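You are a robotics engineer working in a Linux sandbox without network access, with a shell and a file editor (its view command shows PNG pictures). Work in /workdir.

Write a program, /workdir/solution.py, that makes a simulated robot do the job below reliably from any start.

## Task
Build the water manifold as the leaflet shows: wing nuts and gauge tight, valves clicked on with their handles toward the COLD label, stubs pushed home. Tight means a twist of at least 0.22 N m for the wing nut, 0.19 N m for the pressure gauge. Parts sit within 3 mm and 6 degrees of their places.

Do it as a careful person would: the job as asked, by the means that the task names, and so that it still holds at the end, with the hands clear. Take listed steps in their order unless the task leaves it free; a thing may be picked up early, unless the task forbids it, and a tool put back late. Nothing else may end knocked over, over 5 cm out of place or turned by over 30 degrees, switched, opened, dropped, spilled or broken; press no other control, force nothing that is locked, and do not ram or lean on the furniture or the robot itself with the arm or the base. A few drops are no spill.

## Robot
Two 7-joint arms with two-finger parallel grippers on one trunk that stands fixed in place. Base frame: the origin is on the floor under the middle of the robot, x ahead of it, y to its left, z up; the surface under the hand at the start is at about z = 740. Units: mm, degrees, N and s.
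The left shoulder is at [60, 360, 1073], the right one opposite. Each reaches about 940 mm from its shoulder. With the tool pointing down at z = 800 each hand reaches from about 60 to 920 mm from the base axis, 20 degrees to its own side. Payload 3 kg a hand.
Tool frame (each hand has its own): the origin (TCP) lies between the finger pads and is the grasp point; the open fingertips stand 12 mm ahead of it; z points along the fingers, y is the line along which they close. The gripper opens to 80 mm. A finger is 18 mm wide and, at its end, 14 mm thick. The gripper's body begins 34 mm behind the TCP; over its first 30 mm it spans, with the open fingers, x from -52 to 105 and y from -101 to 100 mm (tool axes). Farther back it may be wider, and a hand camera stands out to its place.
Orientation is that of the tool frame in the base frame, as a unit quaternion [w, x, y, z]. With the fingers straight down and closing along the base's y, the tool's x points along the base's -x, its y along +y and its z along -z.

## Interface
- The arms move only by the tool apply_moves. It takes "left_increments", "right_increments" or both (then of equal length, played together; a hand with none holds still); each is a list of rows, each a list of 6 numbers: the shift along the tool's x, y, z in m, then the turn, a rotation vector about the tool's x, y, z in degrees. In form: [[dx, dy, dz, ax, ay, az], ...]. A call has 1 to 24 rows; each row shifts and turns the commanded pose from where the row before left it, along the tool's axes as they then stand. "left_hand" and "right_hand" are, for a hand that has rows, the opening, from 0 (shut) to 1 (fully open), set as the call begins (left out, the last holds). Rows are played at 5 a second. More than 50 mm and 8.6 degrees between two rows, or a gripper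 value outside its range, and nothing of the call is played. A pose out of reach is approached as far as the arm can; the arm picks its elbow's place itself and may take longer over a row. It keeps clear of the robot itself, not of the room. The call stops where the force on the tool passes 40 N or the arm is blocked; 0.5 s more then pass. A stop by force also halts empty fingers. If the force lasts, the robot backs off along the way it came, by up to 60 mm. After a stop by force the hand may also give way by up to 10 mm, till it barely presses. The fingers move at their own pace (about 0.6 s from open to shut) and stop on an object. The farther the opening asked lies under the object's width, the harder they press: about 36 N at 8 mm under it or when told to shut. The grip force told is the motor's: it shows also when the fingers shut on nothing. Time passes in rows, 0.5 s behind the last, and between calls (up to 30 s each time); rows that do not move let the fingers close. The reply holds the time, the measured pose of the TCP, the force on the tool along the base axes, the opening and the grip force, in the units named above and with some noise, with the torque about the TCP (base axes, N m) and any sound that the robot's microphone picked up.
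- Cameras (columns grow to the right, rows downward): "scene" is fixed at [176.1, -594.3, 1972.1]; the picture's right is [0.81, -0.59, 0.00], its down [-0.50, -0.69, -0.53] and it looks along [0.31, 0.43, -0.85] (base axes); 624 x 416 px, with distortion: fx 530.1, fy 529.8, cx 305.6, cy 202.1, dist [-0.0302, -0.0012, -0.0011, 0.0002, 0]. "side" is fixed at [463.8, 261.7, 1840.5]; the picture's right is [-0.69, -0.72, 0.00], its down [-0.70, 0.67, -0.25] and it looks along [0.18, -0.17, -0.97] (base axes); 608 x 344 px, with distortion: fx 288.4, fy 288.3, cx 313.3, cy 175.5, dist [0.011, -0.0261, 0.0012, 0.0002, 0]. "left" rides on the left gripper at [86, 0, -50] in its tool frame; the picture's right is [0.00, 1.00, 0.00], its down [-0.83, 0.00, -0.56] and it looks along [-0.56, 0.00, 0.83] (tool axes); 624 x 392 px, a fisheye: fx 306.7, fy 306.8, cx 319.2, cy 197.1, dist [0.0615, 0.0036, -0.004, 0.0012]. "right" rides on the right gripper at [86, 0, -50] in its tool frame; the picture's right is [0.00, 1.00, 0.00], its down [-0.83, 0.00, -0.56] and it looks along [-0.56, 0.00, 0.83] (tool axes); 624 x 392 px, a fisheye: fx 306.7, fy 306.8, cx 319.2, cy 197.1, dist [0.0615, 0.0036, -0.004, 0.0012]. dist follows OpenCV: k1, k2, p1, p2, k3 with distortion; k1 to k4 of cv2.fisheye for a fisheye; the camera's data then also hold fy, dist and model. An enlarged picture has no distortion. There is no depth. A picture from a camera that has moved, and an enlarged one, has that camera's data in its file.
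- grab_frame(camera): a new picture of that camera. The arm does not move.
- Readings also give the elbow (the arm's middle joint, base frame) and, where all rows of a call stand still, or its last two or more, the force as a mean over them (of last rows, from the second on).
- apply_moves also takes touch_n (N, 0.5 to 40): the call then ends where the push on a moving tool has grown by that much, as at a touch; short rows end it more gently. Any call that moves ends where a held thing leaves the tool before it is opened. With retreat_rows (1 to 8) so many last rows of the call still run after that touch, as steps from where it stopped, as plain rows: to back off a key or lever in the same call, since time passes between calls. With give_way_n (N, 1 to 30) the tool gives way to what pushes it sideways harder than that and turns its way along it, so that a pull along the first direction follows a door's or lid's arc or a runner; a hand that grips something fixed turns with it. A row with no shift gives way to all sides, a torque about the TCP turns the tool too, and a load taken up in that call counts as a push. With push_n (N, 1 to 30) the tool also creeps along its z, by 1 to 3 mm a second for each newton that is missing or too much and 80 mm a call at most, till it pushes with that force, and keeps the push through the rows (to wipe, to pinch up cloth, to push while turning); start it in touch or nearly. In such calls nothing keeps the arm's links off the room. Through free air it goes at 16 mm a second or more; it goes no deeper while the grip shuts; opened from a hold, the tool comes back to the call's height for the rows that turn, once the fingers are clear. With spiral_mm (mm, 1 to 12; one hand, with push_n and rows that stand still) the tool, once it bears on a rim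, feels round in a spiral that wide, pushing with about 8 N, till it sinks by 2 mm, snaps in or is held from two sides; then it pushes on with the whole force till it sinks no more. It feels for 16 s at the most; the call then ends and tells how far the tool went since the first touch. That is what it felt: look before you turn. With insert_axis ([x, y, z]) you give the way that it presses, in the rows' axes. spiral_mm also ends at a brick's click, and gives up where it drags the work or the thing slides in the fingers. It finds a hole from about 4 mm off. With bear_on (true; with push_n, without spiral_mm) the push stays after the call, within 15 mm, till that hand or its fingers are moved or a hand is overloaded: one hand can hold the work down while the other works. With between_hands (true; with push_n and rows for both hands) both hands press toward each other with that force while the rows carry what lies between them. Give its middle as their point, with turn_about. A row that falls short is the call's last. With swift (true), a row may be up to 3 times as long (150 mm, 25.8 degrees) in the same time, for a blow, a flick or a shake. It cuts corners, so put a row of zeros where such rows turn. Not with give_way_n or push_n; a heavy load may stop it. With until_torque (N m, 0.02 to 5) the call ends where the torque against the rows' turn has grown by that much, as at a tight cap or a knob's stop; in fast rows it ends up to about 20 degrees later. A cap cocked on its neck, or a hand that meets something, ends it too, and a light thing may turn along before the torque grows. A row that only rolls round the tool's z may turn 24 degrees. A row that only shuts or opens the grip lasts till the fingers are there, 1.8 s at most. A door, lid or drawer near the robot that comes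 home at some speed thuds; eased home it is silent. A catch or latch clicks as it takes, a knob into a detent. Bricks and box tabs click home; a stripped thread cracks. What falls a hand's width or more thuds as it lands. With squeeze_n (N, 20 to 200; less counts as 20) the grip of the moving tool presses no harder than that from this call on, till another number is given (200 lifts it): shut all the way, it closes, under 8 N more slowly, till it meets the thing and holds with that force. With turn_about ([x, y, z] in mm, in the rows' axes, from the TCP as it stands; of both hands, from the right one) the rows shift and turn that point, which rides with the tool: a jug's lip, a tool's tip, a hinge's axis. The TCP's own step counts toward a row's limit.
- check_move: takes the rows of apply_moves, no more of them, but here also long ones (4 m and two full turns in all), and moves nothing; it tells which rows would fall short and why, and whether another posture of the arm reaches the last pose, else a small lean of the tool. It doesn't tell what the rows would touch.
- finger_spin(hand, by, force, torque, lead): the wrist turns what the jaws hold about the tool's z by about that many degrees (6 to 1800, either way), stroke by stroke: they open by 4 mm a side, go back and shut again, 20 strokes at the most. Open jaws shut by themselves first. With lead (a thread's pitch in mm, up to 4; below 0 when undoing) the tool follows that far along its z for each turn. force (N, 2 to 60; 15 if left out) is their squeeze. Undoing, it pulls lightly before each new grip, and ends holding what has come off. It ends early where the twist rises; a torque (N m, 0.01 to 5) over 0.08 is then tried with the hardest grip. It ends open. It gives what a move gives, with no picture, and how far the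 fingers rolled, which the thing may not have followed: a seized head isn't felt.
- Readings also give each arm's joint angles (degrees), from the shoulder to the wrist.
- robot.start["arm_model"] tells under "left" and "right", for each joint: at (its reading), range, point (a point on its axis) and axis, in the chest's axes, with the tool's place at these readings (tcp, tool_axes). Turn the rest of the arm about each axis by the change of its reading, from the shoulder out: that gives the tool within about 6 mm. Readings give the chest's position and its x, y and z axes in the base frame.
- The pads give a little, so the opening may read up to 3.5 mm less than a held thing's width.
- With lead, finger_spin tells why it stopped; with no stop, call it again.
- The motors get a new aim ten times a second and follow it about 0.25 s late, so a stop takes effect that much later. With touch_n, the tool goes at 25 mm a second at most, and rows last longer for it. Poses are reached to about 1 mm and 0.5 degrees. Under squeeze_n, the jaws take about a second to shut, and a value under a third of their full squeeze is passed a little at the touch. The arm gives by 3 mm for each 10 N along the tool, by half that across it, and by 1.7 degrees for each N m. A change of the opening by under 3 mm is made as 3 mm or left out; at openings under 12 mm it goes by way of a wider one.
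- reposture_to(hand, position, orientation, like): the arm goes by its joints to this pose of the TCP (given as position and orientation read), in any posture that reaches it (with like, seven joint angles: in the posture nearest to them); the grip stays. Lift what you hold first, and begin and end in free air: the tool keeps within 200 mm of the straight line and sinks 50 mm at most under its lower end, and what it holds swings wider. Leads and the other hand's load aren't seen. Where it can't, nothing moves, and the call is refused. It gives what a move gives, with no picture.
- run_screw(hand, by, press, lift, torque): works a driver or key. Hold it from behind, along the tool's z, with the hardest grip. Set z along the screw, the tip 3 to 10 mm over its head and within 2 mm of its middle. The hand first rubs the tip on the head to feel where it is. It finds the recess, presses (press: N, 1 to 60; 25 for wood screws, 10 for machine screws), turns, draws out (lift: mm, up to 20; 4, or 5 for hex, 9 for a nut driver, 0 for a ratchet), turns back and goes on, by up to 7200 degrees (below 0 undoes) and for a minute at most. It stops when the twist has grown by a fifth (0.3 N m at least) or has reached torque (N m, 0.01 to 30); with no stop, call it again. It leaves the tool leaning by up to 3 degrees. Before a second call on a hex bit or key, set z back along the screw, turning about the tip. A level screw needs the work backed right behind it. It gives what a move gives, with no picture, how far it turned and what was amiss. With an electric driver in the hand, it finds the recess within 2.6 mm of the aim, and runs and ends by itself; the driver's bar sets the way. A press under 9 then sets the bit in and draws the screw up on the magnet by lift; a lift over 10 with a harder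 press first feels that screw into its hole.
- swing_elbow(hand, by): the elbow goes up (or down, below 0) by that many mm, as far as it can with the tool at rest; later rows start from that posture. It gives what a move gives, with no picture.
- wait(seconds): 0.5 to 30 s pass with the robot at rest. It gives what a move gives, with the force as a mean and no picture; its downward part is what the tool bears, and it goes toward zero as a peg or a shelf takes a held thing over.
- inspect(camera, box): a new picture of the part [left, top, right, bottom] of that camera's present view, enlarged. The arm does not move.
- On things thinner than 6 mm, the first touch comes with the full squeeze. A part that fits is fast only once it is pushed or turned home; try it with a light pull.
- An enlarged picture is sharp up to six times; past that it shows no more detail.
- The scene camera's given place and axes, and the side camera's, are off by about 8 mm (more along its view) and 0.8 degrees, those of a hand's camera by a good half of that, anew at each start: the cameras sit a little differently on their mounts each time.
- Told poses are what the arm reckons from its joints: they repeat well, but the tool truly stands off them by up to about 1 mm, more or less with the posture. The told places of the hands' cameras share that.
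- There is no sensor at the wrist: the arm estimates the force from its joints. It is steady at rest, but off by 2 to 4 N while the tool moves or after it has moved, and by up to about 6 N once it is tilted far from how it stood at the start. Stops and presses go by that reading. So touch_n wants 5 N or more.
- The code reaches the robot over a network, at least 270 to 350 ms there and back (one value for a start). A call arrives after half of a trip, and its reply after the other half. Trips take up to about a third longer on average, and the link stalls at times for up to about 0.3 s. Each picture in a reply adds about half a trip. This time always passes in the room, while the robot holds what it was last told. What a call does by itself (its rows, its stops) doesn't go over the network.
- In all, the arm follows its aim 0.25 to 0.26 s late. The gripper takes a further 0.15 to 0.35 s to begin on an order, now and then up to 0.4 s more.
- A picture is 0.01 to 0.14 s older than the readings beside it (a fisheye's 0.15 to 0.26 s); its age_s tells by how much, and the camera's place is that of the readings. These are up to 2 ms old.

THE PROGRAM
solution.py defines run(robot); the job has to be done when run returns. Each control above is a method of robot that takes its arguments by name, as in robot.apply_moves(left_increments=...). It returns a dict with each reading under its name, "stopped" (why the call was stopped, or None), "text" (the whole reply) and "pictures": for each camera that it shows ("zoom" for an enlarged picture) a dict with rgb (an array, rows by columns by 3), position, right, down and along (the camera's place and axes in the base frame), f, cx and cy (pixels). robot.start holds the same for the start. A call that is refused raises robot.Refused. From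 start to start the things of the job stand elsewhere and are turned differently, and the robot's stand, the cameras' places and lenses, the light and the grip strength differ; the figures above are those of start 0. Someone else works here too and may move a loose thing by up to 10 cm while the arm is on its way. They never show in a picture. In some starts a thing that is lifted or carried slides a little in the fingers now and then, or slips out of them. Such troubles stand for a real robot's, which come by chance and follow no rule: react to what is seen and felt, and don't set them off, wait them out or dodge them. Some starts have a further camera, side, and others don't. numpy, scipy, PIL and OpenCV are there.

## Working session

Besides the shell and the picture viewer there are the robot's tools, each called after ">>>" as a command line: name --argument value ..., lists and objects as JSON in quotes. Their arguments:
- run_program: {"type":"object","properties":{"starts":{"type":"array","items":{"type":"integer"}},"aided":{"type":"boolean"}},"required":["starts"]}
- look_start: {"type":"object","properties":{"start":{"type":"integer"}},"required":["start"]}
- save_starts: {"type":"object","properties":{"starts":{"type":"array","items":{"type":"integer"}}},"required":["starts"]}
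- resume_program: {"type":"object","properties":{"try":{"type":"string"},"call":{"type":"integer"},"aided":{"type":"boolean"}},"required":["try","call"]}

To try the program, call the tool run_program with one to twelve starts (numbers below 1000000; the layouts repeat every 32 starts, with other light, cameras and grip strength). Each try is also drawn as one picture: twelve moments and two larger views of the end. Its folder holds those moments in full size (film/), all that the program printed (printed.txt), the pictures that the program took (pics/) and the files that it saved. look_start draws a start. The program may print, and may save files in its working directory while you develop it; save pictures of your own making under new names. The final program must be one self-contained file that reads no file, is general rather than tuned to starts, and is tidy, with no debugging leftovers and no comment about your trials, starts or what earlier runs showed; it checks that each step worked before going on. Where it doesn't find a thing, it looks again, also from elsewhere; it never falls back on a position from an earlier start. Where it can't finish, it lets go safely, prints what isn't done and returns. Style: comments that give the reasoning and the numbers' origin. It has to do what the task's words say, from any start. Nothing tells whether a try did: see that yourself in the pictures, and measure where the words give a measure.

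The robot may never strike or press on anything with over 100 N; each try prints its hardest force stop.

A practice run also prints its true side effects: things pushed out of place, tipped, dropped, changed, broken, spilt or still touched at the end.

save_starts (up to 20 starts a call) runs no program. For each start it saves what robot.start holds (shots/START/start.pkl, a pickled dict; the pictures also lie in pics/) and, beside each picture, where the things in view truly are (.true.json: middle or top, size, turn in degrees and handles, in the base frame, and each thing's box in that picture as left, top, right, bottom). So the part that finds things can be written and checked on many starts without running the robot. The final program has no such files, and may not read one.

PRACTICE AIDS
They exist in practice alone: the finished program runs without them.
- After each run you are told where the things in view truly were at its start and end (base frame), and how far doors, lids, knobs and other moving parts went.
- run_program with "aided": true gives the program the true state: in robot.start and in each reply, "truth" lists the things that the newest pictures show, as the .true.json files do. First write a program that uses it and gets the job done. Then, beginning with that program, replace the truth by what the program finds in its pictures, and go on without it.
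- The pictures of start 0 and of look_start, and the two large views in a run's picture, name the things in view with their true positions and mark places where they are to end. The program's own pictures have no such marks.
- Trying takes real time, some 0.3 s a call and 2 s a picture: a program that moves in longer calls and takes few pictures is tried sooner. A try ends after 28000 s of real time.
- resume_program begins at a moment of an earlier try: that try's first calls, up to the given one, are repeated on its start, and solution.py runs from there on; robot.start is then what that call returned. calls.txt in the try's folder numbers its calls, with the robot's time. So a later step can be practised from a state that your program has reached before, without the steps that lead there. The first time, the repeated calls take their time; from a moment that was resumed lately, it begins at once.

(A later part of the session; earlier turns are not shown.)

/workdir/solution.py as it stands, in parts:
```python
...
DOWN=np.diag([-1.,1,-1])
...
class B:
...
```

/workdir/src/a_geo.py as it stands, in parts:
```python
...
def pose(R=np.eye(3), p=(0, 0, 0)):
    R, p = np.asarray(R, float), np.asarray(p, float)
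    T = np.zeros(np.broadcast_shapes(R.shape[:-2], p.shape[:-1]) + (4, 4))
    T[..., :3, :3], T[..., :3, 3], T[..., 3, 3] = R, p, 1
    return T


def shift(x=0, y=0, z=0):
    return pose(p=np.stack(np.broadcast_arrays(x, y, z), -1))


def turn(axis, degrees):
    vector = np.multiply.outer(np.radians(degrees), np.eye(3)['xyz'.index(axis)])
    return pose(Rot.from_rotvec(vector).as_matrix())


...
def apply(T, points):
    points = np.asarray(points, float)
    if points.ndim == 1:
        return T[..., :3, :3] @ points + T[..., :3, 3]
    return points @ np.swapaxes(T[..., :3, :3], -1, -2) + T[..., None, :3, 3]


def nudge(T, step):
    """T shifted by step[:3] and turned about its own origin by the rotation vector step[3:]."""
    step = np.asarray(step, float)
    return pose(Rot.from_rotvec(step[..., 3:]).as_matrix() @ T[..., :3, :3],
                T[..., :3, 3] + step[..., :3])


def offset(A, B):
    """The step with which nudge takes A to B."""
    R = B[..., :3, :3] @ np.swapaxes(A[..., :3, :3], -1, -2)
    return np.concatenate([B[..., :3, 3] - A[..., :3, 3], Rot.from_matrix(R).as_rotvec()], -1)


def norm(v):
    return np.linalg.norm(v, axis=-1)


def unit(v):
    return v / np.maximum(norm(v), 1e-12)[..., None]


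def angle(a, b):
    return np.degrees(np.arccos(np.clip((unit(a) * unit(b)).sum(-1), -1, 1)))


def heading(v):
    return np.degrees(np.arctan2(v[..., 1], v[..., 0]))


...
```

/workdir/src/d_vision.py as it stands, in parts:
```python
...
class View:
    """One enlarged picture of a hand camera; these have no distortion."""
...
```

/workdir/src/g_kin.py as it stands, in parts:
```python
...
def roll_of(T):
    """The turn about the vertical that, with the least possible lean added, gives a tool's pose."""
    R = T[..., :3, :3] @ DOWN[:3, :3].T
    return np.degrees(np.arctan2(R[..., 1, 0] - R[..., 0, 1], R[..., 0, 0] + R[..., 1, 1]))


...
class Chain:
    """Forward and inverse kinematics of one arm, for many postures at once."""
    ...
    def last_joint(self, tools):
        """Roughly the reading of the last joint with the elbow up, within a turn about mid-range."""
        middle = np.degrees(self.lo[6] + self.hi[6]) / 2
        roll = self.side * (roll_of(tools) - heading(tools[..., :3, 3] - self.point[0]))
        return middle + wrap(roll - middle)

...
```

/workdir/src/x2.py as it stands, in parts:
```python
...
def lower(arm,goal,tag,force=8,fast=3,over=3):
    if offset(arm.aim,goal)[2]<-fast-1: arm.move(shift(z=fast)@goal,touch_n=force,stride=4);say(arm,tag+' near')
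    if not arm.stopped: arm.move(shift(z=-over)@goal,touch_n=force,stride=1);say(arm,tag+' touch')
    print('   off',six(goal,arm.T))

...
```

View /workdir/v/a.png

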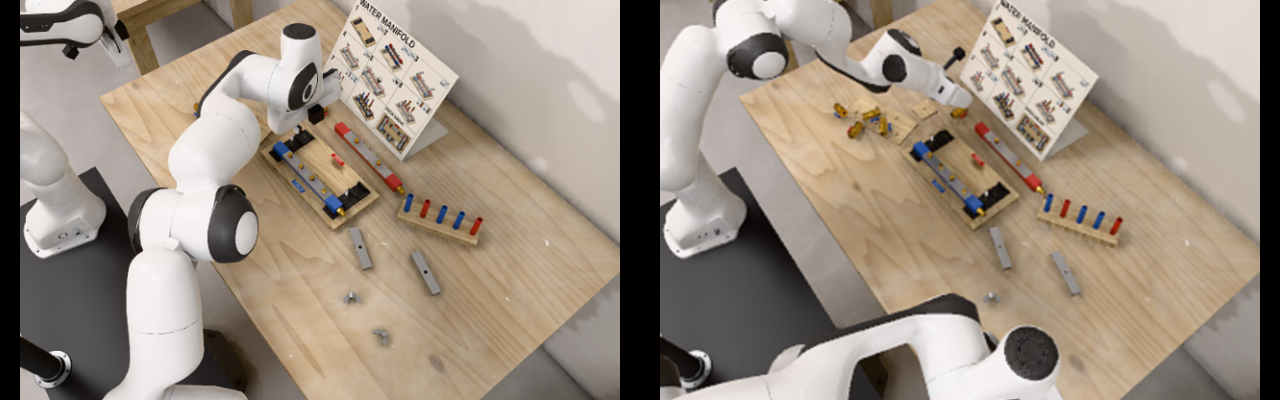

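```bash
cd /workdir; cat > src/h_arm.py <<'E'


# ---------------------------------------------------------------------------------------------
# One arm, its gripper and its camera
# ---------------------------------------------------------------------------------------------

def finger_corners(opening):
    """Both fingers as boxes in the tool frame: the tip and the thicker root."""
    h = opening / 2
    return [corners * [1, side, 1] for side in (1, -1)
            for corners in (box(9, (h, h + 14), (-5, 12)), box(10.5, (h + 1, h + 26), (-34, -5)))]


class Arm:
    def __init__(self, robot, name):
        self.robot, self.name = robot, name
        self.chain = Chain(robot.start, name)
        self.lens = robot.start['pictures'][name]
        self.mount, self.wood = np.eye(4), None     # its camera's true place, and how it sees the bench
        self.park = shift(350, 520 * self.chain.side, 1050) @ DOWN
        self.load = self.hold = None                # the thing it holds, and the tool's pose in that thing
        self.clicked = False
        self.read(robot.start)
        self.aim = self.T                           # the commanded pose, from which rows start

    def read(self, reply):
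        own = lambda key: np.array(reply[f'{self.name}_{key}'], float)
        self.T = pose(Rot.from_quat(np.roll(own('orientation'), -1)).as_matrix(), own('position'))
        self.opening, self.force, self.twist = own('opening'), own('wrist_force')[2], -own('ft_torque')[2]
        self.stopped = reply['stopped'] or 'out of reach' in reply['text']
        self.clicked |= 'click' in reply['text'].lower()

    def rows(self, path, stride=45):
        """Rows through the poses of path; a pose given twice makes a pause."""
        rows, T = [], self.aim
        for goal in path:
            step = offset(T, goal)
            n = int(np.ceil(max(norm(step[:3]) / stride, np.degrees(norm(step[3:])) / 8.4, 1)))
            poses = nudge(T, np.arange(n + 1)[:, None] / n * step)
            local = offset(np.eye(4), inv(poses[:-1]) @ poses[1:])
            rows += np.c_[local[:, :3] / 1000, np.degrees(local[:, 3:])].tolist()
            T = goal
        return rows

    def play(self, rows, opening=None, **options):
        """Plays the rows; False if they were cut short."""
        if opening is not None:
            options[f'{self.name}_hand'] = float(np.clip(opening / 80, 0, 1))
        for i in range(0, len(rows), 24):
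            self.read(self.robot.apply_moves(**{f'{self.name}_increments': rows[i:i + 24]}, **options))
            for row in np.array(rows[i:i + 24]):
                self.aim = self.aim @ nudge(np.eye(4), np.r_[1000 * row[:3], np.radians(row[3:])])
            if self.stopped or 'push_n' in options:
                self.aim = self.T
            if self.stopped:
                return False
        return True

    def move(self, *path, stride=45, **options):
        return self.play(self.rows(path, stride), **options)

    def rest(self, rows=1, **options):
        return self.play([[0.0] * 6] * rows, **options)

    def roll(self, degrees, sink=0, stride=22.5, **options):
        """Turns the tool about its own z, while it goes on along it by sink mm."""
        n = int(np.ceil(abs(degrees) / stride))
        return self.play([[0, 0, sink / n / 1000, 0, 0, degrees / n]] * n, **options)

    def way(self, A, B):
        """The cost of travel between poses, about a third of the seconds that it takes."""
        roll = np.abs(self.chain.last_joint(B) - self.chain.last_joint(A))
        return norm(B[..., :3, 3] - A[..., :3, 3]) / 700 + roll / 130

    def line(self, A, B):
        """Poses in a straight line; the tool rolls the way round that the last joint allows."""
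        ends = np.array([A, B])
        leans = offset(turn('z', roll_of(ends)) @ DOWN, ends)[:, 3:]
        values = np.c_[ends[:, :3, 3], leans, self.chain.last_joint(ends)]
        for n in range(1, 80):
            p, lean, joint = np.split(np.linspace(*values, n + 1), [3, 6], 1)
            roll = self.chain.side * joint[:, 0] + heading(p - self.chain.point[0])
            poses = nudge(pose(p=p) @ turn('z', roll) @ DOWN, np.c_[0 * p, lean])
            steps = offset(poses[:-1], poses[1:])
            if norm(steps[:, :3]).max() < 38 and np.degrees(norm(steps[:, 3:])).max() < 8.3:
                break
        return poses

    def picture(self, point=None, radius=1000):
        """An enlarged picture of a ball in the room, or else of all that the camera sees."""
        size = np.array(self.lens['rgb'].shape[1::-1])
        local = UP if point is None else apply(inv(self.T @ CAMERA), point)
        # In a fisheye, pixels go with angles. Below 52 px the enlargement shows nothing more.
        middle = unit(local[:2]) * np.radians(angle(local, UP)) * self.lens['f']
        half = np.clip(np.arctan(radius / norm(local)) * self.lens['f'], 52, size[1] / 2 - 2)
        middle = np.clip(middle + [self.lens['cx'], self.lens['cy']], half, size - half)
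        frame = np.r_[middle - half, middle + half].astype(int).tolist()
        view = View(self.robot.inspect(camera=self.name, box=frame)['pictures']['zoom'], self)
        # The pose that comes with a picture is steadier than the readings.
        self.aim = view.tool
        return view
E
grep -n "Mz" runs/01[6-9]_start0/printed.txt runs/020_start0/printed.txt | cut -c1-170 | tail -30; cat /tmp/e7.py /tmp/e11.py | cut -c1-250; tail -25 runs/020_start0/printed.txt | cut -c1-200
```

```text
runs/017_start0/printed.txt:7:turn [680.9 -55.8 874. ] yaw 162.8 Mz -0.01 o 0.0 
runs/017_start0/printed.txt:8:open [681.1 -56.1 874.2] yaw 163.2 Mz -0.01 o 55.7 
runs/017_start0/printed.txt:9:back [680.4 -56.  874. ] yaw -16.6 Mz -0.05 o 55.7 
runs/017_start0/printed.txt:10:shut [680.5 -56.1 873.5] yaw -16.9 Mz -0.01 o 0.0 
runs/017_start0/printed.txt:11:turn [680.7 -56.5 873.8] yaw 163.0 Mz 0.01 o 0.0 
runs/017_start0/printed.txt:12:open [680.9 -56.5 874. ] yaw 163.2 Mz -0.01 o 56.3 
runs/017_start0/printed.txt:17:thr 0.05 [681.3 -57.8 873.9] yaw -77.3 Mz -0.13 o 56.3 stopped in row 11 (right hand): the torque grew by the amoun
runs/017_start0/printed.txt:18:thr 0.08 [681.2 -56.9 873.8] yaw 20.1 Mz 0.09 o 56.3 stopped in row 4 (right hand): the torque grew by the amount
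runs/017_start0/printed.txt:19:thr 0.12 [681.  -57.5 873. ] yaw -20.8 Mz -0.06 o 56.3 
runs/017_start0/printed.txt:20:thr 0.16 [681.  -57.4 873.1] yaw 75.3 Mz -0.01 o 56.3 stopped in row 4 (right hand): the torque grew by the amount
runs/018_start0/printed.txt:1:up [680.9 -56.1 817.9] yaw 163.0 Mz -0.08 o 55.7 
runs/018_start0/printed.txt:3: [681.  -56.  817.6] yaw 103.2 Mz -0.05 o 64.6 
runs/018_start0/printed.txt:6: [680.7 -56.5 813.9] yaw 163.2 Mz -0.05 o 17.0 the grip shut on nothing
runs/018_start0/printed.txt:9: [680.8 -55.9 813.3] yaw 103.4 Mz -0.04 o 47.7 
runs/019_start0/printed.txt:1:up [680.9 -56.1 817.9] yaw 163.0 Mz -0.08 o 55.7 
runs/019_start0/printed.txt:2:back [680.9 -56.6 818. ] yaw -16.4 Mz -0.04 o 55.7 
runs/019_start0/printed.txt:3:shut [681.3 -56.3 817.9] yaw -16.9 Mz -0.06 o 42.6 
runs/019_start0/printed.txt:8:open [680.8 -56.  817.4] yaw 163.2 Mz 0.07 o 56.6 
runs/019_start0/printed.txt:9:back [680.8 -56.  818.1] yaw -16.3 Mz 0.0 o 56.6 
runs/019_start0/printed.txt:10:shut [680.9 -56.3 817.8] yaw -16.7 Mz -0.01 o 42.6 
runs/019_start0/printed.txt:15:open [681.  -56.4 817.5] yaw 163.4 Mz -0.08 o 55.7 
runs/019_start0/printed.txt:16:back [680.6 -56.1 817.7] yaw -16.4 Mz -0.04 o 55.7 
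runs/019_start0/printed.txt:17:shut [680.6 -56.4 817.1] yaw -16.8 Mz -0.02 o 42.6 
runs/019_start0/printed.txt:22:open [681.1 -56.5 817.4] yaw 163.1 Mz -0.05 o 55.7 
runs/019_start0/printed.txt:23:back [680.2 -56.  817.2] yaw -16.1 Mz -0.18 o 55.7 
runs/019_start0/printed.txt:24:shut [680.6 -56.3 817.4] yaw -16.6 Mz -0.15 o 42.6 
runs/019_start0/printed.txt:29:open [680.4 -56.  817.1] yaw -177.2 Mz 0.07 o 56.3 
runs/020_start0/printed.txt:1:back [680.3 -55.8 817.2] yaw -30.6 Mz -0.06 o 56.3 
runs/020_start0/printed.txt:2:shut [680.6 -56.4 811.9] yaw -31.2 Mz 0.08 o 16.6 
runs/020_start0/printed.txt:11:open [680.6 -56.1 811.1] yaw -151.0 Mz 0.05 o 56.0 
def tq(arm,tag): print(tag,arm.T[:3,3],'yaw %.1f'%heading(arm.T[:3,0]),'Mz',arm.twist[2],'o',arm.opening,(arm.stopped or '')[:60],*re.findall(r'(?:sound|heard).*',arm.text))
def run(robot):
    L,R=setup(robot);R.wood=L.wood=(0.2,0.25)
    A=R
    A.rest(opening=56);A.move(shift(z=4)@A.aim);tq(A,'up')
    for by in(60,120,180):
        r=robot.finger_spin(hand='right',by=by,lead=1.25,torque=.3,force=30);A.read(r);A.aim=A.T
        say(A,'spin %d'%by);tq(A,'');print(r['t'],[k for k in r if not k.startswith(('left','right','chest'))])
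        v=A.picture(A.T[:3,3],45);cv2.imwrite('s%d.png'%by,v.rgb[...,::-1])
def run(robot):
    L,R=setup(robot);R.wood=L.wood=(0.2,0.25)
    board,cold,hot=assembly();sc=[board,cold];A=L
    A.rest(opening=60);A.aim=A.T;z0=A.T[2,3];tq(A,'open')
    for k in range(9):
        A.play([[0,0,0,0,0,-24]]*10);A.rest(opening=0)
        ok=A.play([[0,0,.00134/24,0,0,15]]*16,until_torque=.3);tq(A,'turn')
        if not ok:
            m=[]
            for i in range(16):
                A.play([[0,0,0,0,0,4]]);m.append([A.twist[2],six(A.aim,A.T)[5]])
                if odd(A): print(i,odd(A))
                if A.twist[2]>1: break
            print(np.array(m).T)
            if max(a for a,b in m)>.3: A.rest(opening=60);tq(A,'open');break
        A.rest(opening=60)
    A.move(shift(z=50)@A.aim)
    ga=Th(gauge_shape(),shift(*apply(board.T,[GAUGE_PORT,-LANE,54])),(2,2,5,.02,.02,.002));see(A,ga,sc,'gauge_done');print(apply(inv(board.T),ga.T[:3,3]))
    A.move(shift(z=100)@A.aim);rep(A,shift(350,520,1050)@DOWN);A=R
    val=Th(valve_shape(RED),board.T@shift(-74.5,-41.5,52),(2,2,1,.02,.02,.1))
    st=Th(stub_shape(BLUE),shift(791,-182,748),(5,5,.5,.01,.01,.002));g=shift(z=84)@turn('z',-60)@DOWN
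    rep(A,shift(z=100)@st.T@g);G=pick(A,st,st.T@g,18,'stub')
    goal=shift(*apply(val.T,[0,0,56]))@turn('z',60)
    A.move(shift(z=150)@A.aim,shift(z=60)@goal@g,shift(z=12)@goal@g)
    G,D=inhand(A,st,G,sc+[val],'stub',250);goal=shift(*apply(val.T,[0,0,56]))@turn('z',heading(st.T[:3,0]));print('valve top tool z',(goal@inv(G)@D)[2,3],val.T[:3,3])
    A.move(shift(z=3)@goal@inv(G)@D,stride=5);A.rest();pushdown(A,24,2,33,'stub push')
    A.move(A.T);pushdown(A,5,-1.5,8,'pull');A.rest(opening=30);A.move(shift(z=40)@A.aim)
    st.T=shift(z=-18)@goal;st.give=np.array([2,2,6,.02,.02,.002]);see(A,st,sc+[val],'stub_done');print(apply(inv(board.T),st.T[:3,3]))
back [680.3 -55.8 817.2] yaw -30.6 Mz -0.06 o 56.3 
shut [680.6 -56.4 811.9] yaw -31.2 Mz 0.08 o 16.6 
[[ 0.27  0.26  0.21  0.23  0.18  0.13 -0.01 -0.08  0.22  0.39  0.48  0.4   0.41  0.4   0.36  0.65  0.77  0.81  0.68  0.73  0.86  0.99  1.09  1.05  1.26  1.27  1.26
   1.38  1.45  1.67]
 [ 0.81  0.72  0.66  0.44  0.44  0.24  0.29  0.02  0.87  0.65  1.05  0.65  0.74  0.85  1.2   1.15  1.25  1.6   1.77  1.99  2.11  2.14  2.03  2.39  2.29  2.65  2.95
   2.77  3.    2.94]
 [16.6  16.6  17.   17.   17.   17.   16.6  16.6  16.6  16.6  16.6  16.6  16.6  16.6  16.6  16.6  16.6  16.6  17.   17.   17.   17.   17.   17.3  17.3  17.3  17.6
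  17.9  18.2  18.9 ]
 [ 2.01  3.16  0.72  2.14  3.32  2.75  3.09  4.97  4.65  2.91  2.84  2.42  3.09  1.    3.    1.4   1.61  1.34  3.61  5.22  4.32  4.03  4.39  5.31  4.57  2.91  4.2
   4.88  4.49  3.61]]
open [680.6 -56.1 811.1] yaw -151.0 Mz 0.05 o 56.0 
```

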